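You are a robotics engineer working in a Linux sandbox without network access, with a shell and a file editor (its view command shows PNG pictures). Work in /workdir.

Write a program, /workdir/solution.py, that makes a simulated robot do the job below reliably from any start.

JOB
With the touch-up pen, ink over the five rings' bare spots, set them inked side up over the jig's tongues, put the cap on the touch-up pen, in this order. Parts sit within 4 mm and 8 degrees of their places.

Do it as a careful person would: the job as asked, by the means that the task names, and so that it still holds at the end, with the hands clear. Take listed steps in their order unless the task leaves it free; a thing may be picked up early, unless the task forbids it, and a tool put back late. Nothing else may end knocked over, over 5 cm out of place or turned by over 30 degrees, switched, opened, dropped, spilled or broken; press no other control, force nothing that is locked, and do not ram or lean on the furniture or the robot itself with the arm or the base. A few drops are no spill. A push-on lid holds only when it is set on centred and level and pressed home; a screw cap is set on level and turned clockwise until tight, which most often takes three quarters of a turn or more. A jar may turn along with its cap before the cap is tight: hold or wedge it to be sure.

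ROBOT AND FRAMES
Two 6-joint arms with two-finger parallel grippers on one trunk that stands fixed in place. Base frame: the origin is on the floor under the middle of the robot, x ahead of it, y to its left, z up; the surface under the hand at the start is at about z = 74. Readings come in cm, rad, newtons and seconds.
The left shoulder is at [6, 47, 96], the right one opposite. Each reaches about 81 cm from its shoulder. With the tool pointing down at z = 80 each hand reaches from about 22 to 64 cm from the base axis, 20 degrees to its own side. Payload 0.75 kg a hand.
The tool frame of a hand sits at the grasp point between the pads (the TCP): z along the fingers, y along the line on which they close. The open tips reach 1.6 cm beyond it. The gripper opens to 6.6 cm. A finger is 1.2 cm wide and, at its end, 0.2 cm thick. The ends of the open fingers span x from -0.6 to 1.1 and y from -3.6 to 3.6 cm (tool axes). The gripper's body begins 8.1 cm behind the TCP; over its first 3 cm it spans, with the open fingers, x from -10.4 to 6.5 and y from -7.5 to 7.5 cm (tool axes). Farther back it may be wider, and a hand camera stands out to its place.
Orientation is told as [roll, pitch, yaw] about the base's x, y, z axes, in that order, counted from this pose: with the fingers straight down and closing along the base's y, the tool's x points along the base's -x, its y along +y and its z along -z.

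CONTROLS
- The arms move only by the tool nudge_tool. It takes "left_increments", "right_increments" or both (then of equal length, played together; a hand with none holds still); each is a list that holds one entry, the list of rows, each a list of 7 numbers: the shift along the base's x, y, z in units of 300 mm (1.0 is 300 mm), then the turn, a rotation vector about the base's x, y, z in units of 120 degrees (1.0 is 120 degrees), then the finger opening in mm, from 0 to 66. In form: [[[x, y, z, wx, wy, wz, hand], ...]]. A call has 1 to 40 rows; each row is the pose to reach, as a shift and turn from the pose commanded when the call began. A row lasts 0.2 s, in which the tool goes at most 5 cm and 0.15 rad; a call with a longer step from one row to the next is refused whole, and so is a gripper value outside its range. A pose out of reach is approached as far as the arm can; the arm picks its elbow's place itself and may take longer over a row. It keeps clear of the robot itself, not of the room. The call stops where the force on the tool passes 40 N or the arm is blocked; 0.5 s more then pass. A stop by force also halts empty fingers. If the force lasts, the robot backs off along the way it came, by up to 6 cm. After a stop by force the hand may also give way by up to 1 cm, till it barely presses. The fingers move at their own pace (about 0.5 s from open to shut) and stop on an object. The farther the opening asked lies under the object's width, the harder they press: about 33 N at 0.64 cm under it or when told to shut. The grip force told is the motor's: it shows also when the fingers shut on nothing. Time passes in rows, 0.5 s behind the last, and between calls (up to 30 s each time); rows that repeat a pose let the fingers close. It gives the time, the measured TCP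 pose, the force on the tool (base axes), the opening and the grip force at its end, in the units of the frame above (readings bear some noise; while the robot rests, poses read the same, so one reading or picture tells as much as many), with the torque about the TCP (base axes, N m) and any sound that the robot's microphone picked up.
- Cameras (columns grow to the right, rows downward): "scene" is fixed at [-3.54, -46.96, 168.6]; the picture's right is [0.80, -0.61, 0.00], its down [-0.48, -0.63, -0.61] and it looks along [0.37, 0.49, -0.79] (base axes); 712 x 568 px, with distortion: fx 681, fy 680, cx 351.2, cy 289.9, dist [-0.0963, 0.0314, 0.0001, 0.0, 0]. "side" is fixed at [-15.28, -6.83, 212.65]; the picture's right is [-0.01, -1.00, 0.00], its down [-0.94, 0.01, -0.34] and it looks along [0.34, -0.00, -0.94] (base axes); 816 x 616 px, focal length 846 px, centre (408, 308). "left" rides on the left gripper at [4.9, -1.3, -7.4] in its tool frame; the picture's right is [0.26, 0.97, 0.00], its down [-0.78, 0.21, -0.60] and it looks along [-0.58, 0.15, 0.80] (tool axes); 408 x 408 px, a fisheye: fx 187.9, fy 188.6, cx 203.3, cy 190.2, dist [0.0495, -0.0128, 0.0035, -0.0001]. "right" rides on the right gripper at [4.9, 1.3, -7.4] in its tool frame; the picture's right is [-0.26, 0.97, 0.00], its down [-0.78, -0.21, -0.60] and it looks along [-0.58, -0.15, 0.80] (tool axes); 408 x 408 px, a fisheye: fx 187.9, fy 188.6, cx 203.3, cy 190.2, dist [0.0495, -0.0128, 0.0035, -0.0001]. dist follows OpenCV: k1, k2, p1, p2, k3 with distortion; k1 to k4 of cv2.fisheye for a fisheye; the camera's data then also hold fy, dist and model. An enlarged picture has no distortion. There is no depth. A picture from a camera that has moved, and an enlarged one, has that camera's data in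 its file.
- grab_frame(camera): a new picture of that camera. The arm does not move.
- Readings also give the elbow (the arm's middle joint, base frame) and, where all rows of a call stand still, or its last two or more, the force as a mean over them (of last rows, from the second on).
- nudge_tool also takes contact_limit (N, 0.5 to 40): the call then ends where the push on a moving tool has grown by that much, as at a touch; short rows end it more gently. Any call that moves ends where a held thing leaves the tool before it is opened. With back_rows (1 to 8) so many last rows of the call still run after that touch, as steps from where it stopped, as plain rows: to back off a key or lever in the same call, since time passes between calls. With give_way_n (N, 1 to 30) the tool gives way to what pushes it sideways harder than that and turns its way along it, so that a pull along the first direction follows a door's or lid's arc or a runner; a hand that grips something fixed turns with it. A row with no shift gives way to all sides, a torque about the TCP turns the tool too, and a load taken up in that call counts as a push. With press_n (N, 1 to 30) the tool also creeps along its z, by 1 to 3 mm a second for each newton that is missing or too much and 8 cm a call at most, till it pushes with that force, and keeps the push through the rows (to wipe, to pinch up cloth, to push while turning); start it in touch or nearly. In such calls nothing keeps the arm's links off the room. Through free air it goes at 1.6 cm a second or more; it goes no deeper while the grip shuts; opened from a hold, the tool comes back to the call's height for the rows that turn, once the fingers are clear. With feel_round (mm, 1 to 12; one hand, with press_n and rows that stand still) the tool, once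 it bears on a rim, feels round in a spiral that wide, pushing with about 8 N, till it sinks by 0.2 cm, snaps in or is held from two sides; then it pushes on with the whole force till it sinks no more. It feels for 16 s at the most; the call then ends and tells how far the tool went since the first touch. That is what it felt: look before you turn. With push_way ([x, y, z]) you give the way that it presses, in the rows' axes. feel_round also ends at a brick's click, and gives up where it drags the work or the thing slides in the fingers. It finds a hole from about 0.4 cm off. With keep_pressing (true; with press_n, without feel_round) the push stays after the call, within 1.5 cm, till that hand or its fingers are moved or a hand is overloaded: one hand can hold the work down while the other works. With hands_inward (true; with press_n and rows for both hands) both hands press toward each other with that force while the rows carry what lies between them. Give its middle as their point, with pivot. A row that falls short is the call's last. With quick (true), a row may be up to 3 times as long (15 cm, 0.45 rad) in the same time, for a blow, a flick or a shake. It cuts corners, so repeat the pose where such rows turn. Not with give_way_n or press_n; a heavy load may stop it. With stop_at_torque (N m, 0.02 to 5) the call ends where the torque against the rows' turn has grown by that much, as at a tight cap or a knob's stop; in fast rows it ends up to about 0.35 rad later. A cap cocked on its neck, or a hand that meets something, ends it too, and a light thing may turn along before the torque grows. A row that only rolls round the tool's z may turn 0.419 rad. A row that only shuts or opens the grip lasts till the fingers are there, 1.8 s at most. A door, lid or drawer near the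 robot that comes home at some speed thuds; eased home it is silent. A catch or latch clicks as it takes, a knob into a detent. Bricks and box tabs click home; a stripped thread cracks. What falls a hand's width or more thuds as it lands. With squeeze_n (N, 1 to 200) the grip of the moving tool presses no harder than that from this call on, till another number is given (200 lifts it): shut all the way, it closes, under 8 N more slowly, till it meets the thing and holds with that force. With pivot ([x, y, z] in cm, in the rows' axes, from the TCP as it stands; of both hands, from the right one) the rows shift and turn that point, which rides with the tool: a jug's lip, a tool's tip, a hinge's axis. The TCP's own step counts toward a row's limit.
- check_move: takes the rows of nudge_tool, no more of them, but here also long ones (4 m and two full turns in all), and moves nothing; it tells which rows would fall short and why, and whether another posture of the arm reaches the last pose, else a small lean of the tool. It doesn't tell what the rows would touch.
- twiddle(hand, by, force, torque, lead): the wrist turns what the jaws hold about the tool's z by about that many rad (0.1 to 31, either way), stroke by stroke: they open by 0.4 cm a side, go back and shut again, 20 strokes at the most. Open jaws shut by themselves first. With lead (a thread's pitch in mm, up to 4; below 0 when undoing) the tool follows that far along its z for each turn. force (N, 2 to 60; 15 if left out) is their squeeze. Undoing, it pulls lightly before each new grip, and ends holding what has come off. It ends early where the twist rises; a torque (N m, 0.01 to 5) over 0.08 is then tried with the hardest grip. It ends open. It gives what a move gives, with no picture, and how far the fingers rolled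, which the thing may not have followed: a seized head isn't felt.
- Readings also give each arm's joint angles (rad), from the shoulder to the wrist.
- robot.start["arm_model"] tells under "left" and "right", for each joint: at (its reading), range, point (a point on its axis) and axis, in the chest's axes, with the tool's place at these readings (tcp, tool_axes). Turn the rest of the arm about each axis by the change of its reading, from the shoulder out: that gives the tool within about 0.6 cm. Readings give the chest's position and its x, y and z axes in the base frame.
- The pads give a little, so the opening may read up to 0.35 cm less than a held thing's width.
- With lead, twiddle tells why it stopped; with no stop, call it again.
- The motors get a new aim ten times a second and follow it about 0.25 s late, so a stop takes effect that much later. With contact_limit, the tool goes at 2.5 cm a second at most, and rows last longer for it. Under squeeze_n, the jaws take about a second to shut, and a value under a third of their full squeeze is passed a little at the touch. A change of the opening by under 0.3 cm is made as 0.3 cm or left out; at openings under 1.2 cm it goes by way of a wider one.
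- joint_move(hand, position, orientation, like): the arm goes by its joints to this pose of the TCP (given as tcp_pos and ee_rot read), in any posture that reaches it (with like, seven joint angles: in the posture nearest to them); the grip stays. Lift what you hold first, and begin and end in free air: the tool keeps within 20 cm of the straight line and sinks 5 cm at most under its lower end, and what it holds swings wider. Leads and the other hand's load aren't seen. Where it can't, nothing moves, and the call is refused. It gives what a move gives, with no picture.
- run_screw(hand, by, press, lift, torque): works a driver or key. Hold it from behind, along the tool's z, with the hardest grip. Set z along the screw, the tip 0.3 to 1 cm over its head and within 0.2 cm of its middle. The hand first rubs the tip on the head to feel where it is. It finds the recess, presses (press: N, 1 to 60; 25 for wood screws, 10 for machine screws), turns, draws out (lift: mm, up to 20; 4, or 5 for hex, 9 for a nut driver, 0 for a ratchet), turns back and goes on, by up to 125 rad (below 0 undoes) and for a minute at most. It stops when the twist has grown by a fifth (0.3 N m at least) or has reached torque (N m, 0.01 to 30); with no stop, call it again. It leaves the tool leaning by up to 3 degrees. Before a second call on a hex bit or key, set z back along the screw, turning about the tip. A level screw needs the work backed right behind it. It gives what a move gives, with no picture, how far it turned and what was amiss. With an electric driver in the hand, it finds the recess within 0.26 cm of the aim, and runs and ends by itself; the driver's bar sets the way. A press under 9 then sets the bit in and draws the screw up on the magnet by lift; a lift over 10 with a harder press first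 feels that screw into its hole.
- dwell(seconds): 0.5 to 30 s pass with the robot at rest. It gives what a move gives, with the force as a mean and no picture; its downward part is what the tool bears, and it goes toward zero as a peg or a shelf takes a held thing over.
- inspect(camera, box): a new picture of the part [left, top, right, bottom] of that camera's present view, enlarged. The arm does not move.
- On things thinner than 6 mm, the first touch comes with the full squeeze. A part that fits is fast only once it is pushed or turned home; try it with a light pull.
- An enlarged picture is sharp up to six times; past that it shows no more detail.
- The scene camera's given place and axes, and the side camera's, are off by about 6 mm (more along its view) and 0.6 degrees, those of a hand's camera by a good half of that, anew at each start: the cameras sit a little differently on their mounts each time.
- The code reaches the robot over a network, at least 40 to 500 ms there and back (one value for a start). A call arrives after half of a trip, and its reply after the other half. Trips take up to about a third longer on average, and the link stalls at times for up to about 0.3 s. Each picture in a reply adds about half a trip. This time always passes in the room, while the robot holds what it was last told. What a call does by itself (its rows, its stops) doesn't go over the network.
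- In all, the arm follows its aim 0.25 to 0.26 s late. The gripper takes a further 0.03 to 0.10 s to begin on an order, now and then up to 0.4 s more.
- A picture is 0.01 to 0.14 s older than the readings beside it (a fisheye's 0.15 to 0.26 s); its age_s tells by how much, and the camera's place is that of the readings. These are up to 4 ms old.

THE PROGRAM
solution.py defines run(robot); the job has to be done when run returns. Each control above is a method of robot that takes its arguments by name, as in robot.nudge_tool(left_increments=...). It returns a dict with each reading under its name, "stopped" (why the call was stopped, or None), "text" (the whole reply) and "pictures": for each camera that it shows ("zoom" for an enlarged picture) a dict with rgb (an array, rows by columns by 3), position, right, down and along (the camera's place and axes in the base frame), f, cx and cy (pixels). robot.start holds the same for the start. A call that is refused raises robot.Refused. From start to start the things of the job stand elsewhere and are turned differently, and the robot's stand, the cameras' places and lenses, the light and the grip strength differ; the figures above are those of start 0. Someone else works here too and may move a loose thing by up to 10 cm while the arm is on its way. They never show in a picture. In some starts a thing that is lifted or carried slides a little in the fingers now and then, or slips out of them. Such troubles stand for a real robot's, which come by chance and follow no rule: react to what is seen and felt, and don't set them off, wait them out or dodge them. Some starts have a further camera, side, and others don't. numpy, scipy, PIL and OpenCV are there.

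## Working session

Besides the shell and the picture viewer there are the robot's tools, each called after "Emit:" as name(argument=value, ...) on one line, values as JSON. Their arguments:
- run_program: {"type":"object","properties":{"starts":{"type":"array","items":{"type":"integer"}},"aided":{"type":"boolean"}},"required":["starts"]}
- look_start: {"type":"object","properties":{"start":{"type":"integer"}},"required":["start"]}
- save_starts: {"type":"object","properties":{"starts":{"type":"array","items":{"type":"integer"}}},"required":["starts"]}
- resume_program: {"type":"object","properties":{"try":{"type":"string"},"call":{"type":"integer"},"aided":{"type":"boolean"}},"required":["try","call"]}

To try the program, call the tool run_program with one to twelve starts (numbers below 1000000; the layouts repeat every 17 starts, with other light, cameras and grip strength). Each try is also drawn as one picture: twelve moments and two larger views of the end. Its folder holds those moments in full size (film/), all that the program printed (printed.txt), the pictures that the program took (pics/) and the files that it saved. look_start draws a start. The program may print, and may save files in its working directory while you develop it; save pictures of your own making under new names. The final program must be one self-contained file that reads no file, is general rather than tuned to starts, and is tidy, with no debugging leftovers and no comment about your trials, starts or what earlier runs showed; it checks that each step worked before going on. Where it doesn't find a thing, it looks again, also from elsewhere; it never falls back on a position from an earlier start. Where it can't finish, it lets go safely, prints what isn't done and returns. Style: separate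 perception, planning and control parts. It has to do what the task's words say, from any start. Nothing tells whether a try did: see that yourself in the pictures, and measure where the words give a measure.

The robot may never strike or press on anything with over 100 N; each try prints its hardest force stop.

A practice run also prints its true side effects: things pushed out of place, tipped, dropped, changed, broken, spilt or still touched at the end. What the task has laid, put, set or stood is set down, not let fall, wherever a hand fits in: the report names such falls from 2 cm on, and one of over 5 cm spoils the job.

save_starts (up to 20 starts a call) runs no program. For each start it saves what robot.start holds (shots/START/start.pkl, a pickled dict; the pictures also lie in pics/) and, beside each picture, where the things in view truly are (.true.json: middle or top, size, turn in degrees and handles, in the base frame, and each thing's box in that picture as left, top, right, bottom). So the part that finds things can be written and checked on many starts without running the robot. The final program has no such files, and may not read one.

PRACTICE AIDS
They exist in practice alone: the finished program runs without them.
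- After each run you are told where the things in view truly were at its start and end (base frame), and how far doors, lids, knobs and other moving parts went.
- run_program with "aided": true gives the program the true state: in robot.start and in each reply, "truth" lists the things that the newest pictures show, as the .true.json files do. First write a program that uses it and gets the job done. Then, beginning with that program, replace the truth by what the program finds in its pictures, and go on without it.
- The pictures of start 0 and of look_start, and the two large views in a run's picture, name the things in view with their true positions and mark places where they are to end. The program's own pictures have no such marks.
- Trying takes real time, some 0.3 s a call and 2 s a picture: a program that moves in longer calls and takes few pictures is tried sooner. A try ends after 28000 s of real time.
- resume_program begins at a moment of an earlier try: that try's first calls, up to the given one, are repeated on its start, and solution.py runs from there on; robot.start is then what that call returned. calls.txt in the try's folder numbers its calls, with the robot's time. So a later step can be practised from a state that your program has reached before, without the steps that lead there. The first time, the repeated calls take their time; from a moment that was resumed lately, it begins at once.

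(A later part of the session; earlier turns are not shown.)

```bash
cd /workdir; cat src/c_planning.py
```

```text
from b_perception import *  # DEV


# ======================================================================================
# Planning
# ======================================================================================

@dataclass(eq=False)
class Part:
    """What is known of one ring. It counts as inked when a later look has confirmed the first."""
    pose: np.ndarray
    spot: np.ndarray = None
    tongue: int = None
    lost: bool = False
    staged: bool = False
    clean_looks: int = 0
    seated: bool = False
    troubles: int = 0
    failed_grips: list = field(default_factory=list)

    @property
    def inked(self):
        return self.clean_looks >= 2


@dataclass(eq=False)
class Room:
    """What is known of the things on the table.

    A pen that stands in the holder has a foot, its nib's place in the holder's frame; one that
    lies on the table has a place.
    """
    jig: np.ndarray = None
    holder: np.ndarray = None
    pen_foot: np.ndarray = field(default_factory=Holder.HOLE.copy)
    pen_place: np.ndarray = None
    rings: list = field(default_factory=list)

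    # The table's front edge and left end, in the frame of the jig that is screwed onto it.
    FRONT_EDGE, LEFT_END = -28.6, 50.0

    def seat(self, tongue):
        return self.jig @ pose(Jig.TONGUES[tongue] + Jig.REST * UP)

    def open_table(self, place):
        """Whether a loose thing can lie there, and not just seem to in a picture of what stands behind."""
        x, y, _ = apply(inverse(self.jig), place[:3, 3])
        on_jig = abs(x) < Jig.HALF[0] and abs(y) < Jig.HALF[1]
        return not on_jig and -56 < y < self.LEFT_END and self.FRONT_EDGE < x < (18 if abs(y) > Jig.HALF[1] else 9)

    def boxes(self):
        """Obstacles as (name, frame, low corner, high corner)."""
        base = np.eye(4)
        boxes = [("table", base, (0, -200, 0), (200, 200, TABLE)),
                 ("platform", base, (-30, -66, 0), (17.5, 66, 84))]
        if self.holder is None:
            boxes.append(("unseen", base, (0, -200, 0), (200, 200, TABLE + Pen.LENGTH + 2)))
        else:
            boxes += [("holder", self.holder, *block) for block in Holder.BLOCKS]
            boxes.append(("holder", self.holder, Holder.SOCKET - (1, 1, 0), Holder.SOCKET + (1, 1, 4.2)))
            if self.pen_foot is not None:
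                boxes.append(("pen", self.holder, self.pen_foot - (1.4, 1.4, 0), self.pen_foot + (1.4, 1.4, 14.5)))
        if self.pen_place is not None:
            boxes.append(("pen", self.pen_place, (-0.9, -0.9, 0), (0.9, 0.9, Pen.LENGTH)))
        if self.jig is None:
            return boxes + [("behind", base, (56, -200, 0), (200, 200, 102))]
        row = np.array([1.0, Jig.TONGUES[0, 1] + Jig.SHOULDER[1], Jig.TOP[2]])
        boxes += [("jig", self.jig, (*-Jig.HALF, 0), (*Jig.HALF, Jig.HEIGHT)),
                  ("jig", self.jig, row * (-1, -1, 0), row),
                  ("behind", self.jig @ pose((5.5, 0, 0), rot_y(0.34)), (0, -26, 0), (20, 35, 29)),
                  ("behind", self.jig, (14, -200, 0), (200, 200, 9)),
                  ("behind", self.jig, (-60, self.LEFT_END + 4, 0), (200, 200, 18)),
                  ("drop", self.jig, (-200, -200, -200), (self.FRONT_EDGE, 200, 200))]
        return boxes + [(ring, ring.pose, Ring.CORNERS[0], Ring.CORNERS[-1]) for ring in self.rings]


def body_points():
    """Points on the surfaces of the gripper's rail, slides, core and two camera brackets."""
    points = []
    for low, high in (((-2.4, -7.6, -11.2), (2.4, 7.6, -7.6)), ((-2.4, -6.4, -7.6), (3.2, 6.4, -6.2)),
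                      ((-4.0, -3.8, -20.0), (4.0, 3.8, -8.0)), ((-11.3, -2.5, -15.0), (-4.0, 2.5, -8.4)),
                      ((4.0, -2.8, -10.0), (6.5, 2.8, -7.0))):
        lines = [np.linspace(a, b, int((b - a) / 2.6) + 2) for a, b in zip(low, high)]
        grid = np.stack(np.meshgrid(*lines, indexing="ij"), -1)
        shell = np.ones(grid.shape[:3], bool)
        shell[1:-1, 1:-1, 1:-1] = False
        points.append(grid[shell])
    return np.concatenate(points)


def finger_points(opening):
    slices = np.stack([finger_corners(opening, side).reshape(3, 4, 3) for side in (-1, 1)], 1)
    return np.concatenate([np.linspace(slices[0], slices[1], 6), slices[2:]]).reshape(-1, 3)


def ring_points(grip):
    return apply(grip, [(x, y, 0) for x in (-1.6, 0.15, 1.9) for y in (-2.7, -0.9, 0.9, 2.7)])


def pen_points(grip):
    return apply(grip, [(x, y, z) for x, y in box_corners((-0.5, -0.5), (0.5, 0.5)) for z in range(-1, 15, 2)])


def pen_pose(point, grip, heading, lean=0.0):
    """The tool pose that has the nib's end at a point and the pen leaning so far from upright."""
    axes = tool_axes(heading, Pen.lean(grip) + lean)
    return pose(point - axes @ grip[:3, 3], axes)


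def lying_grip(lean, slide):
    """A grip on a pen that lies on the table, with the fingertips just down on the table."""
    tips = [(x, 0, Fingers.REACH) for x in (Fingers.BACK, Fingers.FRONT)]
    return Pen.in_fingers(lean, slide, apply(inverse(Pen.in_fingers(lean, slide)), tips)[:, 0].max() - Pen.RADIUS)


def ring_grips():
    """Ways to hold a ring, as (cost, the ring's pose in the tool frame, the opening to come in with)."""
    grips = []
    for quarter, degrees in itertools.product(range(4), (-12, 0, 15, 28, 38, 47)):
        axes = tool_axes(quarter * np.pi / 2, np.radians(degrees))
        bite = Fingers.TIPS + (np.clip(degrees / 20, -1, 1) * 0.45, 0, 0)
        lowest = min((axes @ (x, 0, Fingers.REACH))[2] for x in (Fingers.BACK, Fingers.FRONT))
        position = np.r_[(0.165 if quarter % 2 else 0.1, 0) - (axes @ bite)[:2], -lowest]
        cost = ((degrees - 5) / 32)**2 + (0 if quarter % 2 else 0.3)
        grips.append((cost, inverse(pose(position, axes)), 52.0 if quarter % 2 else 66.0))
    return grips


HEADINGS = np.radians(np.arange(-180, 180, 12))


class Planner:
    """Chooses tool poses and ways between them for one arm."""

    BODY = body_points()
    GRIPS = ring_grips()

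    def __init__(self, room, model):
        self.room, self.model = room, model

    def strain(self, tool):
        """How awkward a pose is for the arm; infinite if it can't be held safely."""
        q = self.model.solve(tool)
        if q is None:
            return np.inf
        low, high = self.model.chain.limits.T
        if np.any((q < low + 0.04) | (q > high - 0.04)) or q[2] < 0.42 or q[4] < 0.25 or abs(q[3]) > 1.9:
            return np.inf
        terms = np.array([max(q[1] - high[1] + 0.16, 0) / 0.08, max(0.85 - q[2], q[2] - 2.3, 0) / 0.3,
                          q[3] / 2, max(0.6 - q[4], 0) / 0.25, q[5] / 3])
        return terms @ terms

    def gauge(self, opening, load=None, touching=()):
        """A function that tells each obstacle's spare distance from the arm at given angles.

        Fingers and load may touch what is named in touching. Only the load has to keep from the
        drop before the table. The robot's own platform counts where the motors read it, since
        the robot keeps clear of it by their readings.
        """
        boxes = [box for box in self.room.boxes() if not (box[0] == "pen" and "pen" in touching)]
        names = [box[0] for box in boxes]
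        frames, low, high = (np.array([box[k] for box in boxes], float) for k in (1, 2, 3))
        load = np.zeros((0, 3)) if load is None else load
        fine = np.r_[load, finger_points(opening / 10)]
        hand = np.r_[fine, self.BODY]
        pads = np.tile(np.r_[[0.25] * len(fine), [0.9] * len(self.BODY), [5.0] * 9], (len(boxes), 1))
        pads[[name in touching for name in names], :len(fine)] = -np.inf
        pads[[name == "drop" for name in names], len(load):] = -np.inf
        platform = names.index("platform")

        def spare(q):
            elbow, wrist, tool = self.model.chain.links(q + self.model.values[:6])
            frames[platform] = pose(self.model.values[6:9], rot_z(self.model.values[0]))
            points = np.r_[apply(tool, hand), np.linspace(elbow, wrist, 9)] + self.model.values[6:9]
            local = (points - frames[:, None, :3, 3]) @ frames[:, :3, :3]
            out = np.maximum(low[:, None] - local, local - high[:, None])
            return (np.linalg.norm(np.maximum(out, 0), axis=2) + np.minimum(out.max(2), 0) - pads).min(1)

        return spare, np.array([name == "behind" for name in names])

    def crowding(self, tool, gauge):
        """Cost of being near things; what stands behind the jig is only roughly known."""
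        spare, rough = gauge
        room = spare(self.model.solve(tool))
        if room[~rough].min() < 0:
            return np.inf
        return 0.6 * np.maximum(1.2 - room[~rough], 0).max() + 0.8 * np.maximum(1 - room[rough], 0).max()

    def choose(self, options, opening, load=None, touching=()):
        """Of the options (cost, tool poses that must all be possible), the best and its whole cost."""
        gauge = self.gauge(opening, load, touching)
        rough = [cost + max(self.strain(tool) for tool in tools) for cost, tools in options]
        best, choice = np.inf, None
        for k in np.argsort(rough):
            if rough[k] >= best:
                break
            cost = rough[k] + max(self.crowding(tool, gauge) for tool in options[k][1])
            if cost < best:
                best, choice = cost, options[k][1]
        return best, choice

    def lifted(self, tool, height):
        """Joint angles for the tool at no less than a height, drawn in if the reach asks for it."""
        inward = unit((self.model.chain.shoulder - tool[:3, 3]) * (1, 1, 0))
        for step in range(8):
            q = self.model.solve(shifted(raised(tool, max(height - tool[2, 3], 0)), step * inward))
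            if q is not None and q[2] > 0.4 and abs(q[3]) < 2.0:
                return q
        return None

    def headroom(self, tool, load):
        """How far the tool has to rise for its fingers and load to be over what stands near."""
        room, top = self.room, Jig.TOP[2]
        if room.holder is None or room.pen_foot is not None and distance(tool, room.holder @ pose(room.pen_foot)) < 5:
            top = Pen.LENGTH + 2
        elif distance(tool, room.holder) < 9:
            top = Holder.HIGH
        lowest = apply(tool, finger_points(6.6) if load is None else np.r_[finger_points(6.6), load])[:, 2].min()
        return max(TABLE + top + 1 - lowest, 0)

    def route(self, start, goal, opening, load=None):
        """Joint waypoints to the goal: the lowest way that keeps clear, or else the clearest."""
        spare, _ = self.gauge(opening, load)
        needed = np.minimum(np.minimum(spare(start), spare(goal)) - 0.3, 2.2)
        tools = [self.model.tool(q) for q in (start, goal)]
        top = max(tool[2, 3] for tool in tools)
        ways = [[goal]]
        for height in top + np.array([0, 3, 6, 10, 15, 20, 26]):
            ends = [self.lifted(tool, height) for tool in tools]
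            if height < 115 and all(q is not None for q in ends):
                middle = self.model.tool(np.mean(ends, axis=0))
                inward = unit((self.model.chain.shoulder - middle[:3, 3]) * (1, 1, 0))
                bend = self.lifted(shifted(middle, 8 * inward), height)
                ways += [[*ends, goal]] + ([] if bend is None else [[ends[0], bend, ends[1], goal]])
        best, choice = -np.inf, None
        for way in ways:
            samples = [q for a, b in zip([start] + way, way)
                       for q in np.linspace(a, b, int(np.abs((b - a) * LEVERS).max() / 1.5) + 2)]
            margin = min((spare(q) - needed).min() for q in samples)
            if margin >= 0:
                return way
            if margin > best:
                best, choice = margin, way
        return choice if best > -1.5 else None

    def overlook(self, target, heading, tilt, back, height):
        """The possible tool pose nearest to one whose camera stands so far back and above a target."""
        axes = tool_axes(heading, tilt)
        eye = target + rot_z(heading) @ (-back, 0, height)
        inward = unit((self.model.chain.shoulder - eye) * (1, 1, 0))
        options = [(0.3 * abs(step) + 0.3 * rise, [pose(eye + step * inward + rise * UP - axes @ self.model.mount[:3, 3], axes)])
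                   for step in np.arange(-4, 22, 2) for rise in (0, 3, 6, 10)]
        _, tools = self.choose(options, 66.0)
        return tools and tools[0]

    def viewpoint(self, target, away, opening, load=None, slant=0.0):
        """Cost and tool pose for looking at a point from about that far and that slant from above."""
        ahead = -0.1 if load is None else 0.2
        options = []
        for yaw, tilt, far in itertools.product(HEADINGS, np.radians([0, 15, 30, 45]), away * np.array([1, 1.3, 1.7])):
            axes = tool_axes(yaw, tilt)
            local = self.model.mount[:3, 3] + far * np.array([np.sin(ahead), 0, np.cos(ahead)])
            cost = ((tilt - ahead - slant) / 0.5)**2 + 2 * (far / away - 1)
            options.append((cost, [pose(target - axes @ local, axes)]))
        cost, tools = self.choose(options, opening, load)
        return cost, tools and tools[0]

    def nib_on(self, ring, grip):
        """Cost and tool pose that stand the pen, held with this grip, on a ring's place."""
        options = []
        for yaw, lean in itertools.product(HEADINGS, np.radians([0, 4])):
            tool = pen_pose(ring[:3, 3] + Ring.THICK * UP, grip, yaw, lean)
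            options.append(((lean / 0.06)**2, [tool, raised(tool, 3.0), shifted(tool, rot_z(yaw) @ (2.5, 0, 2))]))
        cost, tools = self.choose(options, 12.0, pen_points(grip), ("table", *self.room.rings))
        return cost, tools and tools[0]

    def pen_heading(self, grip, feet, liked=None):
        """Cost and heading, from the holder's, with which the pen can go in and out at these feet."""
        options, holder = [], self.room.holder
        for yaw in HEADINGS if liked is None else liked + HEADINGS:
            tools = [pen_pose(apply(holder, foot), grip, yaw_of(holder) + yaw) for foot in feet]
            cost = 0 if liked is None else (wrap(yaw - liked) / 0.2)**2
            options.append((cost, tools + [raised(tool, 8.5) for tool in tools] + [tools[0] @ pose((0, 0, -8))]))
        cost, tools = self.choose(options, 44.0, None, ("pen",))
        return cost, tools and wrap(np.arctan2(-tools[0][0, 1], tools[0][1, 1]) - yaw_of(holder))

    def pen_at(self, place, grip, held=False):
        """Cost of having a lying pen at a place with this grip; a held one has to fit there, too."""
        tool = place @ inverse(grip)
        return self.choose([(0, [tool, raised(tool, 3.0)])], 30.0, pen_points(grip) if held else None, ("table", "pen"))[0]

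    def ring_at(self, place, grip, opening, touching, leans=(0,)):
        """Cost and tool pose that have a ring, held with this grip, at a place."""
        options = []
        axis = unit(np.cross(UP, self.model.chain.shoulder - place[:3, 3]))
        for lean in np.radians(leans):
            tool = nudged(place, np.r_[0, 0, 0, lean * axis]) @ inverse(grip)
            options.append(((lean / 0.08)**2, [tool, raised(tool, 3.0)]))
        cost, tools = self.choose(options, opening, None, touching)
        return cost, tools and tools[0]

    def ring_costs(self, place, touching, leans=(0,)):
        """The cost of each grip on a ring at a place."""
        return np.array([cost / 2 + self.ring_at(place, grip, opening, touching, leans)[0]
                         for cost, grip, opening in self.GRIPS])


def stroke_over(points, outward):
    """The two ends of a pen stroke along a bare patch; it runs outward, where the nib lightens."""
    middle = points.mean(0)
    along = np.r_[np.linalg.eigh(np.cov(points[:, :2].T))[1][:, 1], 0]
    along *= np.sign(along @ outward) or 1
    reach = (points - middle) @ along
    return middle + along * min(reach.min() + 0.12, 0), middle + along * max(reach.max() - 0.06, 0.04)


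def free_places(room, ring):
    """Level poses on the open table before the jig, with a cost for being near other things."""
    places = []
    for x, y in itertools.product(np.linspace(-8.5, room.FRONT_EDGE + 4.4, 6), range(-45, 46, 3)):
        place = room.jig @ pose((x, y, 0))
        gap = min([distance(place, other.pose) for other in room.rings if other is not ring and not other.seated]
                  + [distance(place, room.holder) - 4.5])
        if place[0, 3] > 25 and abs(place[1, 3]) < 33 and gap > 6.8:
            cost = 0.3 * max(10 - gap, 0) + 0.25 * max(30 - place[0, 3], 0)
            places += [(cost, place @ pose(axes=rot_z(k * np.pi / 4))) for k in range(8)]
    return places


def pen_places(room, near, slope=0.0):
    """Poses for laying the pen down, nearest first."""
    places = [Pen.lying(x - 7 * np.cos(yaw), y - 7 * np.sin(yaw), yaw, slope)
              for x in room.jig[0, 3] + np.arange(-20, 4, 4) for y in range(-42, 10, 4) for yaw in np.radians(np.arange(0, 360, 30))]
    return sorted(places, key=lambda place: distance(place, near))


def plan_rescue(room, planner):
    """How to take up the lying pen: a grip, and a better place to lay it in, or None if it can go home."""
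    def best(grips, place, held, count=1):
        costs = [(cost + planner.pen_at(place, grip, held), cost, grip) for cost, grip in grips]
        return sorted(costs, key=lambda entry: entry[0])[:count]

    homing, others = [], []
    for degrees, slide in itertools.product((56, 63, 70), (8.4, 7.5, 9.3)):
        grip = lying_grip(np.radians(degrees), slide)
        homing.append((planner.pen_heading(grip, [Holder.HOLE + UP])[0] + (degrees - 56) / 7 + abs(slide - 8.4), grip))
    for flip, degrees, slide in itertools.product((0, np.pi), (56, 66, 78, 90, 105, 120, 135), (5.5, 7, 8.4, 10, 11.5)):
        others.append((abs(degrees - 95) / 30 + abs(slide - 7.5) / 3, pose(axes=rot_z(flip)) @ lying_grip(np.radians(degrees), slide)))
    (cost, _, grip), = best(homing, room.pen_place, False)
    plans = [(cost, grip, None)]
    carrying = [(cost, grip) for cost, _, grip in best(others, room.pen_place, False, 4) if cost < np.inf]
    for place in pen_places(room, room.pen_place) if carrying and cost > 2 * DETOUR else ():
        (onward, _, _), = best(homing[:4:3], place, True)
        if onward < DETOUR + min(cost for cost, _ in homing):
            (cost, _, grip), = best(carrying, place, True)
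            plans += [(cost + onward + 2 * DETOUR, grip, place)] * int(cost < np.inf)
        if len(plans) > 20:
            break
    cost, grip, place = min(plans, key=lambda plan: plan[0])
    return (grip, place) if cost < np.inf else None


def plan_carry(room, planners, ring, pen_planner=None):
    """The next carry of a ring, as (planner, grip number, place or None for its tongue).

    Without pen_planner the ring goes straight to its tongue if one grip suits both places; else
    it goes to a place from which it can. With pen_planner that place is one that the pen reaches.
    """
    shunned = 2.0 * np.bincount(ring.failed_grips, minlength=len(Planner.GRIPS)) if ring.failed_grips else 0
    here = [p.ring_costs(ring.pose, ("table", ring)) + shunned for p in planners]
    seat = [p.ring_costs(room.seat(ring.tongue), ("jig",), SEAT_LEANS) for p in planners]
    plans = []
    if pen_planner is None:
        plans = [(a[k] + b[k], p, k, None) for p, a, b in zip(planners, here, seat) for k in range(len(a))]

    def cheapest(costs, place):
        """Rough best (cost, planner, grip number) for handling the ring at a place as well."""
        return min(((c[k] + p.strain(place @ inverse(p.GRIPS[k][1])), p, k) for p, c in zip(planners, costs)
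                    for k in np.argsort(c)[:5] if c[k] < np.inf), key=lambda e: e[0], default=(np.inf, None, None))

    if min((plan[0] for plan in plans), default=np.inf) > DETOUR:
        rough = []
        for crowded, place in free_places(room, ring):
            first, second = cheapest(here, place), cheapest(seat, place)
            onward = second[0]
            if pen_planner:
                stretch = np.linalg.norm((place[:3, 3] - pen_planner.model.chain.shoulder)[:2])
                onward = min(onward, DETOUR + 4) / 2 + max(stretch - 56, 0) / 2
            rough.append((crowded + first[0] + onward + distance(place, ring.pose) / 60, first, second, place))
        rough = sorted((entry for entry in rough if entry[0] < np.inf), key=lambda entry: entry[0])
        for cost, (_, planner, k), (_, next_planner, next_k), place in rough:
            cost += planner.ring_at(place, *planner.GRIPS[k][1:], ("table", ring))[0]
            if pen_planner:
                cost += 3 * pen_planner.nib_on(place, PEN_GRIP)[0]
            else:
                cost += next_planner.ring_at(place, *planner.GRIPS[next_k][1:], ("table", ring))[0]
            if cost < np.inf:
                plans.append((cost + DETOUR, planner, k, place))
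            if sum(plan[3] is not None for plan in plans) >= 12:
                break
    best = min(plans, key=lambda plan: plan[0], default=(np.inf,))
    return best[1:] if best[0] < np.inf else None


SEAT_LEANS = (0, 3, 6, 9)
DETOUR = 4.0
PEN_GRIP = Pen.in_fingers(np.radians(30), 8.4)
```

```bash
cd /workdir; cat src/d_control.py
```

```text
from c_planning import *  # DEV


# ======================================================================================
# Control
# ======================================================================================

def note(*a): open('notes.txt','a').write(' '.join(str(x) for x in a)+'\n')  # DEV
MOVES=[]  # DEV
class Trouble(Exception):
    """A step did not work."""


class Arm:
    """One arm: friction-compensated moves, the gripper and the hand camera."""

    OPEN = 66.0
    COUNT = 0.0015
    PECKS = np.array([rot_z(2.4 * k) @ (0.075 * np.sqrt(k), 0, 0) for k in range(12)])

    def __init__(self, robot, hand, room):
        start = robot.start
        self.robot, self.hand = robot, hand
        self.chain = Chain(start["arm_model"][hand], np.array(start["chest position"], float))
        self.heard = ""
        self.note(start)
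        self.lens = start["pictures"][hand]
        self.model = Calibration(self.chain, inverse(self.read_pose) @ given_camera(self.lens))
        self.commanded, self.aim = self.read_pose, self.q
        self.heading = np.zeros(6)
        self.lag_error = np.zeros(6)
        self.opening = self.OPEN
        self.planner = Planner(room, self.model)
        self.side = 1 if hand == "left" else -1
        self.load = None
        self.parked = self.calibrated = self.adrift = False

    def note(self, reply):
        def get(name):
            return np.array(reply[f"{self.hand}_{name}"], float)

        self.reply = reply  # DEV
        self.readings = get("joint angles")
        self.q, self.pictured = self.chain.angles(self.readings), None
        self.width = float(get("gripper_width"))
        self.force = get("wrist_force")
        self.heard += str(reply.get("heard", ""))
        axes = Rotation.from_euler("xyz", get("ee_rot")).as_matrix() @ tool_axes(0, 0)
        self.read_pose = pose(get("tcp_pos"), axes)

    def note_creep(self, picture):
        """Follow the joints' creep from picture to picture; these tell a pose but no angles."""
        now = self.chain.solve(given_camera(picture) @ inverse(self.model.given_mount))
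        if now is not None and self.pictured is not None:
            self.q = self.q + wrap(now - self.pictured)
        self.pictured = now

    @property
    def tool(self):
        return self.model.tool(self.q)

    def lag(self, q, heading):
        """Reading minus command of each joint after a move in the given directions."""
        wrist = self.chain.links(q)[1]
        stretch = np.linalg.norm((wrist - self.chain.shoulder)[:2]) / 60
        rising = np.array([-2.5, 7 * stretch, -1, -0.5, -4.5, -4])
        falling = np.array([2.5, 15 + 35 * stretch, 12, 4, 5.5, 3])
        return (rising + falling + heading * (rising - falling)) / 2000 + self.lag_error

    def send(self, aims):
        """Play joint aims as rows; raises Trouble if the arm is stopped on the way."""
        poses, last, self.parked = [], self.aim, False
        for aim in aims:
            step = difference(self.chain.forward(aim), self.chain.forward(last))
            count = int(max(np.linalg.norm(step[:3]) / 4.4, np.linalg.norm(step[3:]) / 0.13)) + 1
            poses += [self.chain.forward(q) for q in np.linspace(last, aim, count + 1)[1:]]
            last = aim
        while poses:
            steps = [difference(p, self.commanded) for p in poses[:40]]
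            steps = list(itertools.takewhile(lambda s: np.linalg.norm(s[3:]) < 1.4, steps))
            rows = [[*(s[:3] / 30).tolist(), *(s[3:] / np.radians(120)).tolist(), self.opening]
                    for s in steps]
            try:
                reply = self.robot.nudge_tool(**{f"{self.hand}_increments": [rows]})
            except self.robot.Refused as refusal:
                self.aim = self.chain.solve(self.commanded)
                raise Trouble(f"a move of the {self.hand} arm was refused: {refusal}") from None
            self.note(reply)
            if np.linalg.norm(self.force)>22: note('  FORCE',self.hand,self.force,reply['time_s'],np.round(self.q,2),self.tool[:3,3],len(rows))  # DEV
            if reply["stopped"]:
                self.commanded, self.aim, self.heading = self.read_pose, self.q, np.zeros(6)
                raise Trouble(f"the {self.hand} arm was stopped: {reply['stopped']}")
            if "out of reach" in reply["text"]:
                note('  SHORT',[l for l in reply['text'].split('\n') if 'out of reach' in l],len(rows),self.q,np.round(last,2))  # DEV
                self.aim, self.heading, self.adrift = self.q - self.lag(self.q, 0), np.zeros(6), True
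                self.commanded = self.chain.forward(self.aim)
                raise Trouble(f"the {self.hand} arm fell short of a pose")
            self.commanded, poses = poses[len(rows) - 1], poses[len(rows):]
        self.aim = last

    def anchor(self):
        """Tell the robot the commanded pose outright; after a move that fell short it is only guessed."""
        if self.adrift:
            angles = Rotation.from_matrix(self.commanded[:3, :3] @ tool_axes(0, 0).T).as_euler("xyz")
            with contextlib.suppress(self.robot.Refused):
                self.note(self.robot.joint_move(hand=self.hand, position=self.commanded[:3, 3].tolist(),
                                                orientation=angles.tolist(), like=self.readings.tolist()))
                self.adrift = False
                note('  anchored',self.q-self.aim)  # DEV

    def follow(self, path, hold=0):
        """Move so that the joints read the path's angles, one entry a row."""
        aims, start = [], self.q
        anchor, heading = self.q, self.heading
        lag = np.where(heading == 0, self.lag(self.q, 0), self.q - self.aim)
        for q in path:
            moving = np.abs(q - anchor) > 0.8 * self.COUNT
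            turned = moving & (np.sign(q - anchor) != heading)
            heading = np.where(moving, np.sign(q - anchor), heading)
            far = np.abs(q - start) > 0.06
            lag = np.where(turned | (far & moving), self.lag(q, heading), lag)
            anchor = np.where(moving, q, anchor)
            aim = q - lag
            aim[2] = max(aim[2], self.chain.bend + 0.08)
            aims.append(aim)
        was=dict(hand=self.hand,q0=self.q,aim0=self.aim,h0=self.heading,err=self.lag_error.copy(),path=np.array(path),aims=np.array(aims),who=[f.name for f in __import__('traceback').extract_stack()][-5:-1])  # DEV
        self.send(aims + aims[-1:] * hold)
        MOVES.append(dict(was,q1=self.q,h1=heading,miss=self.tool[:3,3]-self.model.tool(path[-1])[:3,3],force=self.force,t=self.reply['time_s']))  # DEV
        self.heading = heading
        moved = (self.q - start) * heading > 1.5 * self.COUNT
        stuck = (path[-1] - self.q) * heading > self.COUNT
        error = np.clip(self.q - self.aim - self.lag(self.q, heading), -0.02, 0.02)
        self.lag_error += 0.7 * error * (moved | stuck)

    def angles_for(self, tool):
        q = self.model.solve(tool)
        if q is None:
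            raise Trouble(f"a pose is out of the {self.hand} arm's reach")
        return q

    def glide(self, waypoints, pace=3.0, hold=0):
        """Move by joints through the waypoints, easing in and out; pace is in cm a row."""
        points = np.array([self.q] + list(waypoints))
        lengths = np.abs(np.diff(points, axis=0) * LEVERS).max(1) + 1e-6
        marks = np.r_[0, np.cumsum(lengths)]
        count = int(np.ceil(marks[-1] / pace))
        speed = np.minimum(np.minimum(np.arange(count + 2), np.arange(count + 2)[::-1]) + 1, 3)
        gone = np.cumsum(speed) / speed.sum() * marks[-1]
        self.follow(np.stack([np.interp(gone, marks, column) for column in points.T], 1), hold)

    def line(self, tool, pace=1.5):
        """Move the tool in a straight line."""
        now = self.tool
        step = difference(tool, now)
        count = int(np.linalg.norm(step[:3])) + 1
        self.glide([self.angles_for(nudged(now, step * k / count)) for k in range(1, count + 1)], pace)

    def travel(self, tool):
        """Go to a pose by a way that keeps clear of everything known."""
        way = None if tool is None else self.planner.route(self.q, self.angles_for(tool), 10 * self.width, self.load)
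        if way is None:
            raise Trouble(f"the {self.hand} arm has no clear way")
        self.glide(way, hold=1)

    def rise(self):
        """Go up till the fingers and their load are clear, and inward if the reach asks for it."""
        height = self.planner.headroom(self.tool, self.load)
        q = self.planner.lifted(self.tool, self.tool[2, 3] + height)
        if height > 0.2 and q is not None:
            self.line(self.model.tool(q), 0.9)

    def park(self):
        if not self.parked:
            ahead = 29 if self.load is None else self.planner.room.jig[0, 3] + Room.FRONT_EDGE + 10
            self.travel(pose((ahead, 52 * self.side, 104), tool_axes(0.2 * self.side, 0)))
            self.parked = True

    def inch(self, point, shift, twist=0.0, upright=False):
        """Move a point of the tool frame by a few mm, and turn the tool a little about the vertical.

        The elbow rests, unless the tool is to sink without tilting, and the shoulder rises only if
        the shift does: their dead bands are wide. A joint that turns round crosses most of its
        dead band at once.
        """
        here = self.tool @ pose(point)
        slopes = np.stack([difference(self.model.tool(self.q + 1e-4 * e) @ pose(point), here) for e in np.eye(6)], 1) / 1e-4
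        sinking = np.linalg.solve(slopes, np.eye(6)[2] * shift[2]) if upright else np.zeros(6)
        for ease, axes in (([0.5, 1, 0, 1, 1, 0], 3), ([0.5, 0, 0, 1, 1, 0], 2)):
            step = sinking + ease * (np.linalg.pinv(slopes[:axes] * ease) @ (shift - slopes[:3] @ sinking)[:axes])
            if step[1] >= 0 or shift[2] > 0:
                break
        if twist:
            step[5] = (twist - slopes[5] @ step) / slopes[5, 5]
        step /= max(1, np.abs(step).max() / 0.04)
        heading = np.where(np.abs(step) > 0.3 * self.COUNT, np.sign(step), self.heading)
        band = self.lag(self.q, -1) - self.lag(self.q, 1)
        self.send([self.aim + step + 0.35 * band * (heading - self.heading)])
        self.heading = heading

    def settle(self, tool, tolerance=0.06, point=(0, 0, 0), height=0.15, twist=0.02, tries=14):
        """Correct until a point of the tool frame is where the given tool pose puts it."""
        for _ in range(tries):
            miss = apply(tool, point) - apply(self.tool, point)
            askew = difference(tool, self.tool)[3:]
            miss[2] *= abs(miss[2]) > height
            if np.linalg.norm(miss) > 0.6 or np.linalg.norm(askew) > 0.04:
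                goal = self.angles_for(tool)
                self.follow([np.where(np.abs(goal - self.q) > 2 * self.COUNT, goal, self.q)])
            elif np.linalg.norm(miss) > tolerance or abs(askew[2]) > twist:
                self.inch(point, 0.7 * miss, 0.7 * askew[2] * (abs(askew[2]) > twist / 2))
            else:
                return True
        return False

    def lower(self, point, goal, firm, step=0.12, upright=False):
        """Lower a point of the tool frame toward a goal, steering it; True if firm newtons hold it up first.

        The force is counted from what the joints' friction reads while the tool sinks freely.
        """
        t0=self.tool  # DEV
        free = [self.force[2] if self.heading[1] > 0 else self.force[2] + 5]
        for _ in range(60):
            before = apply(self.tool, point)
            miss = goal - before
            if miss[2] > -0.03:
                return False
            depth = np.clip(-miss[2], 0.06, step)
            self.inch(point, np.r_[0.6 * miss[:2] * (np.linalg.norm(miss[:2]) > 0.04), -depth], upright=upright)
            push = self.force[2] - max(np.median(free[-7:]), 1.0)
            note('      low',np.round(10*(apply(self.tool,point)-goal),1),self.force[2],np.round(np.degrees(difference(self.tool,t0)[3:]),1))  # DEV
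            if before[2] - apply(self.tool, point)[2] > 0.6 * depth and push < 2 * firm:
                free.append(self.force[2])
            elif push > firm:
                break
        return True

    def ease(self):
        """Take the push off what the tool bears on, without lifting it."""
        self.inch(Fingers.TIPS, 0.05 * UP)

    def pinch(self, tool, width):
        """Set the fingertips on the table as the given pose has them, and shut them on something so wide."""
        tips, opening = apply(tool, Fingers.TIPS), self.opening
        self.settle(raised(tool, 0.7), 0.12, Fingers.TIPS, 0.3, 0.04)
        self.lower(Fingers.TIPS, tips - 0.4 * UP, 2.0)
        note('  pinch',np.round(10*(apply(self.tool,Fingers.TIPS)-tips),1),self.force)  # DEV
        if apply(self.tool, Fingers.TIPS)[2] > tips[2] + 0.35:
            raise Trouble("the fingers did not get down to the table")
        self.ease()
        note('  eased',np.round(10*(apply(self.tool,Fingers.TIPS)-tips),1),self.force)  # DEV
        self.grip(0, 5)
        if abs(self.width - width) > 0.55:
            self.grip(opening)
            raise Trouble("the fingers did not get hold")

    def insert(self, tool, point, slack):
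        """Sink a point of the tool frame to within slack of where the given tool pose puts it.

        Where an edge holds it up, it lifts and tries again a little aside. False if none of that helps.
        """
        for aside in self.PECKS:
            aim = shifted(tool, aside)
            left = apply(self.tool, point)[2] - apply(tool, point)[2]
            if aside.any():
                self.line(raised(aim, left + 0.5))
            self.lower(point, apply(aim, point) - min(slack, 0.3) * UP, 3.0, 0.14, True)
            note('  peck',np.round(10*(apply(self.tool,point)-apply(tool,point)),1),self.force)  # DEV
            if apply(self.tool, point)[2] < apply(tool, point)[2] + slack:
                return True
        return False

    def press(self, force):
        """Push straight down until something snaps in or the force is read; then ease off.

        It steers against the joints' give.
        """
        goal, rest = self.tool, self.aim
        for _ in range(30):
            snapped = "snap" in self.heard
            step = 0.8 * difference(goal, self.tool)
            step[2] = -0.12
            self.send([self.aim + self.angles_for(nudged(self.tool, step)) - self.q] * 3)
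            note('   press',np.round(10*difference(self.tool,goal)*[1,1,1,5.7,5.7,5.7],1),self.force,self.heard)  # DEV
            if snapped or self.force[2] > force:
                break
        self.send(np.linspace(self.aim, rest, 6)[1:])

    def grip(self, opening, rows=3):
        self.opening = float(np.clip(opening, 0, self.OPEN))
        self.send([self.aim] * rows)

    def view_of(self, picture):
        return View(picture, self.q, self.tool, self.model.mount, self.width)

    def look(self, points=None, margin=6):
        """A new picture: the whole view, or one enlarged round the given points."""
        if points is None:
            reply = self.robot.grab_frame(camera=self.hand)
            picture = reply["pictures"][self.hand]
        else:
            pixels = self.view_of(self.lens).project(points)
            size = self.lens["rgb"].shape[0]
            half = np.clip(np.ptp(pixels, axis=0).max() / 2 + margin, 30, size / 2 - 1)
            middle = np.clip((pixels.min(0) + pixels.max(0)) / 2, half, size - half)
            box = [int(round(v)) for v in (*(middle - half), *(middle + half))]
            reply = self.robot.inspect(camera=self.hand, box=box)
            picture = reply["pictures"]["zoom"]
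        self.note_creep(picture)
        self.last_truth = reply.get("truth")  # DEV
        return self.view_of(picture)
```

```bash
cd /workdir; sed -n 1,400p src/e_job.py
```

```text
from d_control import *  # DEV


# ======================================================================================
# The job
# ======================================================================================

class Lookout:
    """Finds the things with the hand cameras and keeps the room up to date."""

    # Heading and tilt in degrees, then the camera's distance back, height and shift along the jig.
    JIG_VIEWS = ((15, 10, 14, 32, 2), (55, 20, 16, 26, 8), (-10, 20, 16, 24, 10), (10, 35, 14, 20, 6),
                 (35, 5, 8, 26, 10), (85, 12, 8, 25, 12), (-30, 10, 10, 28, 14), (45, 35, 12, 17, 0),
                 (20, 15, 10, 18, 12), (60, 25, 14, 20, -4))

    def __init__(self, room, arms):
        self.room, self.arms = room, arms
        self.views = []

    def use(self, arm):
        for other in self.arms:
            if other is not arm:
                other.park()
        return arm

    def jig_view(self, arm, middle, heading, tilt, back, height, shift):
        tool = arm.planner.overlook(middle + (0, arm.side * shift, 0), -arm.side * np.radians(heading),
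                                    np.radians(tilt), back, height)
        if tool is None:
            return None
        arm.travel(tool)
        return arm.look()

    def first_sighting(self, arm):
        """Search for the jig with an arm that is not calibrated yet."""
        middles = [(x, y, TABLE) for x in (50, 40, 60) for y in (10, 22, -2, 34, -14)]
        if self.room.jig is None:
            guesses, looks = [], [(np.array(middle), self.JIG_VIEWS[0]) for middle in middles]
        else:
            guesses, looks = [self.room.jig], [(self.room.jig[:3, 3], spec) for spec in self.JIG_VIEWS]
        for middle, spec in looks:
            view = self.jig_view(arm, middle, *spec)
            fit = Jig.detect(view, guesses) if view else Fit(None)
            if fit.score > 0.82:
                return view, fit
        raise Trouble("the jig was not found")

    def calibrate(self, arm):
        """Calibrate an arm on the jig and its own fingertips; gives the pictures taken for it."""
        model = self.use(arm).model
        model.reset(self.room.jig)
        view, fit = self.first_sighting(arm)
        model.learn_jig(view.q, fit.pose, fit.covariance)
        known, self.room.jig = self.room.jig, model.jig
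        views = [view]
        for spec in self.JIG_VIEWS[1:]:
            view = self.jig_view(arm, model.jig[:3, 3], *spec)
            if view is None:
                continue
            views.append(view)
            if len(model.sightings) < 4:
                fit = Jig.detect(view, [model.jig])
            else:
                fit = Jig.fit(view, model.jig, np.r_[[0.5] * 3, [0.02] * 3], (8, 4, 2.5, 2))
            if fit.score > 0.75 and fit.count > 60:
                model.learn_jig(view.q, fit.pose, fit.covariance)
            if len(model.sightings) >= 5 and not model.tips:
                self.sight_fingers(arm)
        if len(model.sightings) < 6:
            self.room.jig = known
            raise Trouble(f"the {arm.hand} camera saw too little of the jig")
        self.room.jig = model.jig
        return [view.seen_from(model.tool(view.q), model.mount) for view in views]

    @staticmethod
    def sight_fingers(arm):
        view = arm.look(apply(arm.tool, box_corners((-1, -3.8, 0), (1, 3.8, Fingers.REACH))))
        fit = Fingers.locate(view)
        if fit.score > 0.75:
            arm.model.learn_tips(Fingers.TIPS, apply(inverse(view.tool) @ fit.pose, Fingers.TIPS))

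    def sweep(self, near, half=None):
        """Pictures of the table from above, beginning near a pose; with half, of squares twice as wide."""
        places = [flat_pose(x, self.room.jig[1, 3] + y, 0) for x in (31, 45, 59) for y in range(-48, 49, 16)]
        for place in sorted([near, *filter(self.room.open_table, places)], key=lambda p: distance(p, near)):
            point = np.r_[place[:2, 3], TABLE]
            costs = [(*arm.planner.viewpoint(point, 28, 10 * arm.width, arm.load, 0.2), arm) for arm in self.arms]
            cost, tool, arm = min(costs, key=lambda entry: entry[0] + entry[2].parked)
            if tool is not None:
                self.use(arm).travel(tool)
                yield arm.look(half and point + box_corners((-half, -half, 0), (half, half, 0)))

    def close_view(self, arm, place, corners, away, slant):
        self.use(arm).travel(arm.planner.viewpoint(apply(place, corners).mean(0), away, 10 * arm.width, arm.load, slant)[1])
        return arm.look(apply(place, corners))

    def nearest_arm(self, place):
        return min(self.arms, key=lambda arm: np.linalg.norm(arm.chain.shoulder - place[:3, 3]) + 8 * arm.parked)

    def find_holder(self, views):
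        """Take the holder from the first picture that shows it, checked by a close look."""
        for view in views:
            fit = Holder.detect(view)
            if fit.score > 0.75 and self.room.open_table(fit.pose):
                view = self.close_view(self.arms[1], fit.pose, Holder.CORNERS, 26, 0.45)
                fit = Holder.detect(view)
                if fit.score > 0.75:
                    self.room.holder = flat_pose(*fit.pose[:2, 3], yaw_of(fit.pose))
                    return
        raise Trouble("the pen holder was not found")

    def rings_in(self, view):
        return [fit.pose for fit in Ring.detect(view) if self.room.open_table(fit.pose)]

    def examine(self, place):
        """A close look at a ring: a Part with its bare spot, or None if no ring lies there."""
        part = None
        for slant in (0.2, 0.5):
            view = self.close_view(self.nearest_arm(place), place, 1.6 * Ring.CORNERS, 18, slant)
            for seen in self.rings_in(view):
                if distance(seen, place) < 2.5:
                    spot = Ring.spot(view, seen)
                    part = Part(seen, spot)
                    if spot is not None:
                        return part
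        return part

    def find_rings(self, views):
        """Add the rings that the pictures show until there is one for each tongue."""
        rings = self.room.rings
        for group in views:
            places = [place for view in group for place in self.rings_in(view)]
            tried = []
            for place in sorted(places, key=lambda p: p[1, 3]):
                if len(rings) < len(Jig.TONGUES) and all(distance(place, p) > 2.5 for p in tried + [r.pose for r in rings]):
                    tried.append(place)
                    rings += filter(None, [self.examine(place)])
            if len(rings) == len(Jig.TONGUES):
                break
        gaps = [np.zeros(5) if r.spot is None else np.linalg.norm(Ring.SPOTS - r.spot[:2], axis=1) for r in rings]
        for k, tongue in zip(*linear_sum_assignment(np.reshape(gaps, (-1, 5)))):
            rings[k].tongue = tongue
        if len(rings) < len(Jig.TONGUES):
            raise Trouble("not all rings were found")

    def survey(self):
        """Calibrate each arm that is not yet, then find the holder and the rings."""
        room = self.room
        for arm in self.arms:
            if not arm.calibrated:
                self.views += self.calibrate(arm)
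                arm.calibrated = True
        views, self.views = self.views, []
        right_end = room.jig @ pose((-10, -30, 0))
        if room.holder is None:
            self.find_holder(itertools.chain(views[::-1], self.sweep(right_end)))
        self.find_rings(itertools.chain([views], ([view] for view in self.sweep(right_end))))

    def find_holder_again(self, arm):
        last, self.room.holder = self.room.holder, None
        try:
            arm.rise()
            self.find_holder(self.sweep(last))
        except Trouble:
            self.room.holder = last
            raise

    def find_pen(self, arm, near):
        """Search the table for the lying pen; close looks from two sides have to show it."""
        corners = box_corners((-1, -2.5, -2), (1, 2.5, Pen.LENGTH + 2))
        for view in self.sweep(near, 15):
            places = [fit.pose for fit in Pen.detect_lying(view) if self.room.open_table(fit.pose @ pose(8 * UP))]
            for place in places[:2]:
                for away, slant in ((24, 0.4), (20, 0.1)):
                    fits = [fit for fit in Pen.detect_lying(self.close_view(arm, place, corners, away, slant))
                            if fit.score > 0.45 and distance(fit.pose, place) < 3]
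                    note('  lying pen',[(round(f.score,2),f.pose[:2,3]) for f in fits])  # DEV
                    if not fits:
                        break
                    place = fits[0].pose
                else:
                    self.room.pen_foot, self.room.pen_place = None, place
                    return
        raise Trouble("the pen was not found again")

    def sits(self, view, tongue):
        """The pose of the ring that rests level round a tongue, or None."""
        seat = self.room.seat(tongue)
        fit = Ring.track(view, seat, 0.3, 0.05)
        miss = difference(fit.pose, seat)
        note('  sits %.2f %d'%(fit.score,fit.count),np.round(miss*[10,10,10,57,57,57],1))  # DEV
        if fit.score > 0.55 and fit.count > 20 and np.linalg.norm(miss[:3]) < 0.55 and np.linalg.norm(miss[3:5]) < 0.09:
            return seat
        return None

    def check_seat(self, ring):
        """Look whether a ring is on its tongue."""
        seat = self.room.seat(ring.tongue)
        ring.seated = self.sits(self.close_view(self.nearest_arm(seat), seat, 2 * Ring.CORNERS, 18, 0.15), ring.tongue) is not None
        ring.lost = not ring.seated
        if ring.seated:
            ring.pose = seat

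    def find_ring_again(self, ring):
        """Search from a ring's last place outward for a ring that is not accounted for."""
        if distance(ring.pose, self.room.seat(ring.tongue)) < 4:
            self.check_seat(ring)
        others = [other.pose for other in self.room.rings if other is not ring]
        for view in self.sweep(ring.pose) if ring.lost else ():
            for place in sorted(self.rings_in(view), key=lambda p: distance(p, ring.pose)):
                part = all(distance(place, other) > 2 for other in others) and self.examine(place)
                if part and (part.spot is not None or ring.spot is not None):
                    ring.pose, ring.lost, ring.staged, ring.failed_grips = part.pose, False, False, []
                    if part.spot is not None and (ring.spot is None or np.linalg.norm(part.spot - ring.spot) < 0.5):
                        ring.spot, ring.clean_looks = part.spot, 0
                    return
        if ring.lost:
            raise Trouble("a ring was not found again")


class PenWork:
    """Taking the pen, inking, capping and putting it back, all with one arm."""

    SLIDE = 8.4
    CAP_HOME = Holder.SOCKET - CappedPen.END

    def __init__(self, room, lookout, arm):
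        self.room, self.lookout, self.arm = room, lookout, arm
        self.kind, self.grip, self.first_grip, self.heading = Pen, None, PEN_GRIP, None
        self.capped, self.lost_at, self.nearer = False, None, 0.0
        self.presses = self.put_backs = self.searches = 0

    def hold(self, grip):
        self.grip, self.arm.load = grip, None if grip is None else pen_points(grip)

    @property
    def askew(self):
        """Whether the pen has slid or swung so far in the fingers that it should be taken anew."""
        return self.grip is not None and np.linalg.norm((self.grip - self.first_grip)[:3, 3]) > 1.2

    def check_hold(self):
        """Forget a pen that has left the fingers."""
        if self.grip is not None:
            self.arm.grip(0)
            if self.arm.width < 0.6:
                self.lost_at = self.arm.tool @ self.grip
                self.hold(None)
                if distance(self.lost_at, self.room.holder @ pose(Holder.HOLE)) < 2:
                    self.room.pen_foot = Holder.HOLE - self.kind.END

    def look(self, points=(), kinds=()):
        """An enlarged picture of some points and the pen's front; brings the grip up to date.

        The picture that it gives leaves the pen out. Given kinds, it tells which of them is held.
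        """
        arm, kinds = self.arm, kinds or [self.kind]
        front = apply(arm.tool @ self.grip @ pose(self.kind.END), box_corners((-0.7, -0.7, -0.3), (0.7, 0.7, 5.0)))
        view = seen = arm.look(np.r_[front, np.reshape(points, (-1, 3))], 3)
        fit = max((kind.track(view, self.grip) for kind in kinds), key=lambda fit: fit.score)
        if fit.score < 0.62:
            wide = arm.look(apply(arm.tool @ self.grip, box_corners((-3, -1, -3.5), (3, 1, 7))))
            for found in [kind.detect_held(wide, self.grip) for kind in kinds]:
                if found.score > fit.score:
                    fit, seen = found, wide
        note('  pen %.2f lean %.1f'%(fit.score,np.degrees(Pen.lean(fit.pose))),np.round(apply(inverse(fit.pose),(0,0,0)),2),'w',arm.width)  # DEV
        if fit.score < 0.5:
            raise Trouble("the pen is not seen in the fingers")
        self.hold(fit.pose)
        if len(kinds) > 1:
            self.kind = CappedPen if Pen.wears_cap(seen, fit.pose) else Pen
        return view.without(apply(view.tool @ self.grip, self.kind.CORNERS))

    def sight_holder(self):
        """Correct the holder's place by a picture, which it gives; Trouble if it has been moved."""
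        room, arm = self.room, self.arm
        view = arm.look(apply(room.holder, 1.1 * Holder.CORNERS))
        if self.grip is not None:
            view = view.without(apply(arm.tool @ self.grip, Pen.HULL))
        fit = max((Holder.fit(view, levelled(room.holder), slack) for slack in (0.3, 0.7, 1.4)), key=lambda fit: fit.score)
        note('  holder %.2f %d'%(fit.score,fit.count),np.round(10*difference(fit.pose,room.holder),1))  # DEV
        if fit.score < 0.6 or fit.count < 35:
            self.lookout.find_holder_again(arm)
            raise Trouble("the pen holder had moved")
        room.holder = fit.pose
        return view

    def upright(self, point, grip=None):
        """The tool pose that stands the nib's end on a point of the holder's frame."""
        holder = self.room.holder
        return pen_pose(apply(holder, point), self.grip if grip is None else grip, yaw_of(holder) + self.heading)

    def plan_heading(self, grip, feet, liked=None):
        _, self.heading = self.arm.planner.pen_heading(grip, feet, liked)
        if self.heading is None:
            raise Trouble("the pen holder is out of reach")

    def take(self, leans, feet):
        """Draw the pen out of the holder, with the fingers at one of these slants to it."""
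        arm, room, foot = self.lookout.use(self.arm), self.room, self.room.pen_foot
        feet = [foot, *feet]
        grips = [Pen.in_fingers(np.radians(lean), self.SLIDE, 0.15 * (lean > 25)) for lean in leans]
        grip = min(grips, key=lambda g: arm.planner.pen_heading(g, feet)[0] + 8 * abs(Pen.lean(g) - Pen.lean(grips[0])))
        self.plan_heading(grip, feet)
        arm.opening = 44.0
        arm.travel(self.upright(foot, grip) @ pose((0, 0, -8)))
        self.sight_holder()
        arm.line(self.upright(foot, grip) @ pose((0, 0, -0.5)))
        self.sight_holder()
        arm.settle(self.upright(foot, grip), 0.1, height=0.25, twist=0.05)
        arm.grip(0, 5)
        if not 0.7 < arm.width < 1.6:
            self.lost_at = room.holder
            self.let_go()
            raise Trouble("the fingers did not get the pen")
        room.pen_foot, self.first_grip, self.nearer, self.put_backs = None, grip, 0.0, 0
        self.hold(grip)
        arm.line(raised(arm.tool, 8.0), 0.9)
        self.look(kinds=[Pen, CappedPen] if foot[0] < 0 else ())

    def take_to_ink(self):
        self.take((30,), [Holder.HOLE])

    def take_to_cap(self):
        self.take((12, 20, 30), [Holder.HOLE, self.CAP_HOME])

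    def let_go(self):
        self.arm.grip(44)
        self.hold(None)
        self.arm.line(self.arm.tool @ pose((0, 0, -8)))

    @property
    def end(self):
        return apply(self.grip, self.kind.END)

    def aim_at(self, mouth):
        """Bring the pen's lower end just over a point of the holder's frame."""
        arm = self.lookout.use(self.arm)
        mouth = mouth - self.kind.END
        arm.travel(self.upright(mouth + 2.0 * UP))
        for height in (0.8, 0.4):
            self.look()
            self.sight_holder()
            arm.line(self.upright(mouth + height * UP))
        arm.settle(self.upright(mouth + 0.3 * UP), 0.08, self.end, 0.2, 0.03)

    def put_back(self):
        """Stand the pen in its hole. A capped one keeps its heading, so that the cap's clip finds its
        slot; if that does not help, it goes into the cap's socket."""
        room = self.room
        self.put_backs += 1
        well, rim = (Holder.SOCKET, Holder.LOW) if self.capped and self.put_backs > 2 else (Holder.HOLE, Holder.HIGH)
        foot = well - self.kind.END
        if self.heading is None:
            self.plan_heading(self.grip, [foot + UP])
        tips = apply(inverse(room.holder) @ self.upright(foot), finger_points(4.4))[:, 2].min()
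        short = max(rim + 0.5 - tips, 0) * UP
        note('  put_back foot',foot,short)  # DEV
        if self.kind is Pen:
            self.plan_heading(self.grip, [foot + short], self.heading)
        self.aim_at(np.r_[well[:2], rim])
        slack = min(1.2, (rim - well[2]) / 3)
        if not self.arm.insert(self.upright(foot + short), apply(self.grip, self.kind.WIDEST), slack):
            raise Trouble("the pen did not go into its hole")
        room.pen_foot, self.lost_at = foot, room.holder
        self.let_go()
        if not Holder.holds(self.sight_holder(), room.holder, foot):
            raise Trouble("the pen does not stand in its holder")
        self.lost_at = None

    def cap(self):
        """Push the pen into the cap, which stands open end up in its socket, till it snaps home."""
        arm = self.arm
        if self.kind is Pen:
            self.plan_heading(self.grip, [Holder.HOLE, self.CAP_HOME], self.heading)
        self.aim_at(Holder.SOCKET + (Holder.CAP_LENGTH if self.kind is Pen else Holder.LOW - Holder.SOCKET[2]) * UP)
        arm.heard = ""
        if not arm.insert(self.upright(self.CAP_HOME), self.end, 0.6):
            raise Trouble("the pen did not go into its cap")
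        tool = arm.tool
        arm.press(24)
        self.presses += 1
        if "snap" in arm.heard:
            self.kind, self.capped = CappedPen, True
        arm.line(raised(tool, 7.0), 0.9)
        self.look(kinds=[Pen, CappedPen])
        self.capped = self.kind is CappedPen and (self.capped or self.presses > 1)
        if not self.capped:
            raise Trouble("the cap did not snap home")

    def find_again(self):
        """Find a pen that has left the fingers: standing in the holder, or lying on the table."""
        room = self.room
        self.arm.opening, room.pen_place = 44.0, None
        self.searches += 1
        if self.searches % 2 and distance(self.lost_at, room.holder) < 8:
            self.lookout.close_view(self.arm, room.holder, Holder.CORNERS, 30, 0.5)
            view = self.sight_holder()
            feet = [foot for foot in (Holder.HOLE - self.kind.END, self.CAP_HOME) if Holder.holds(view, room.holder, foot)]
            room.pen_foot = feet[0] if feet else None
            if feet:
```

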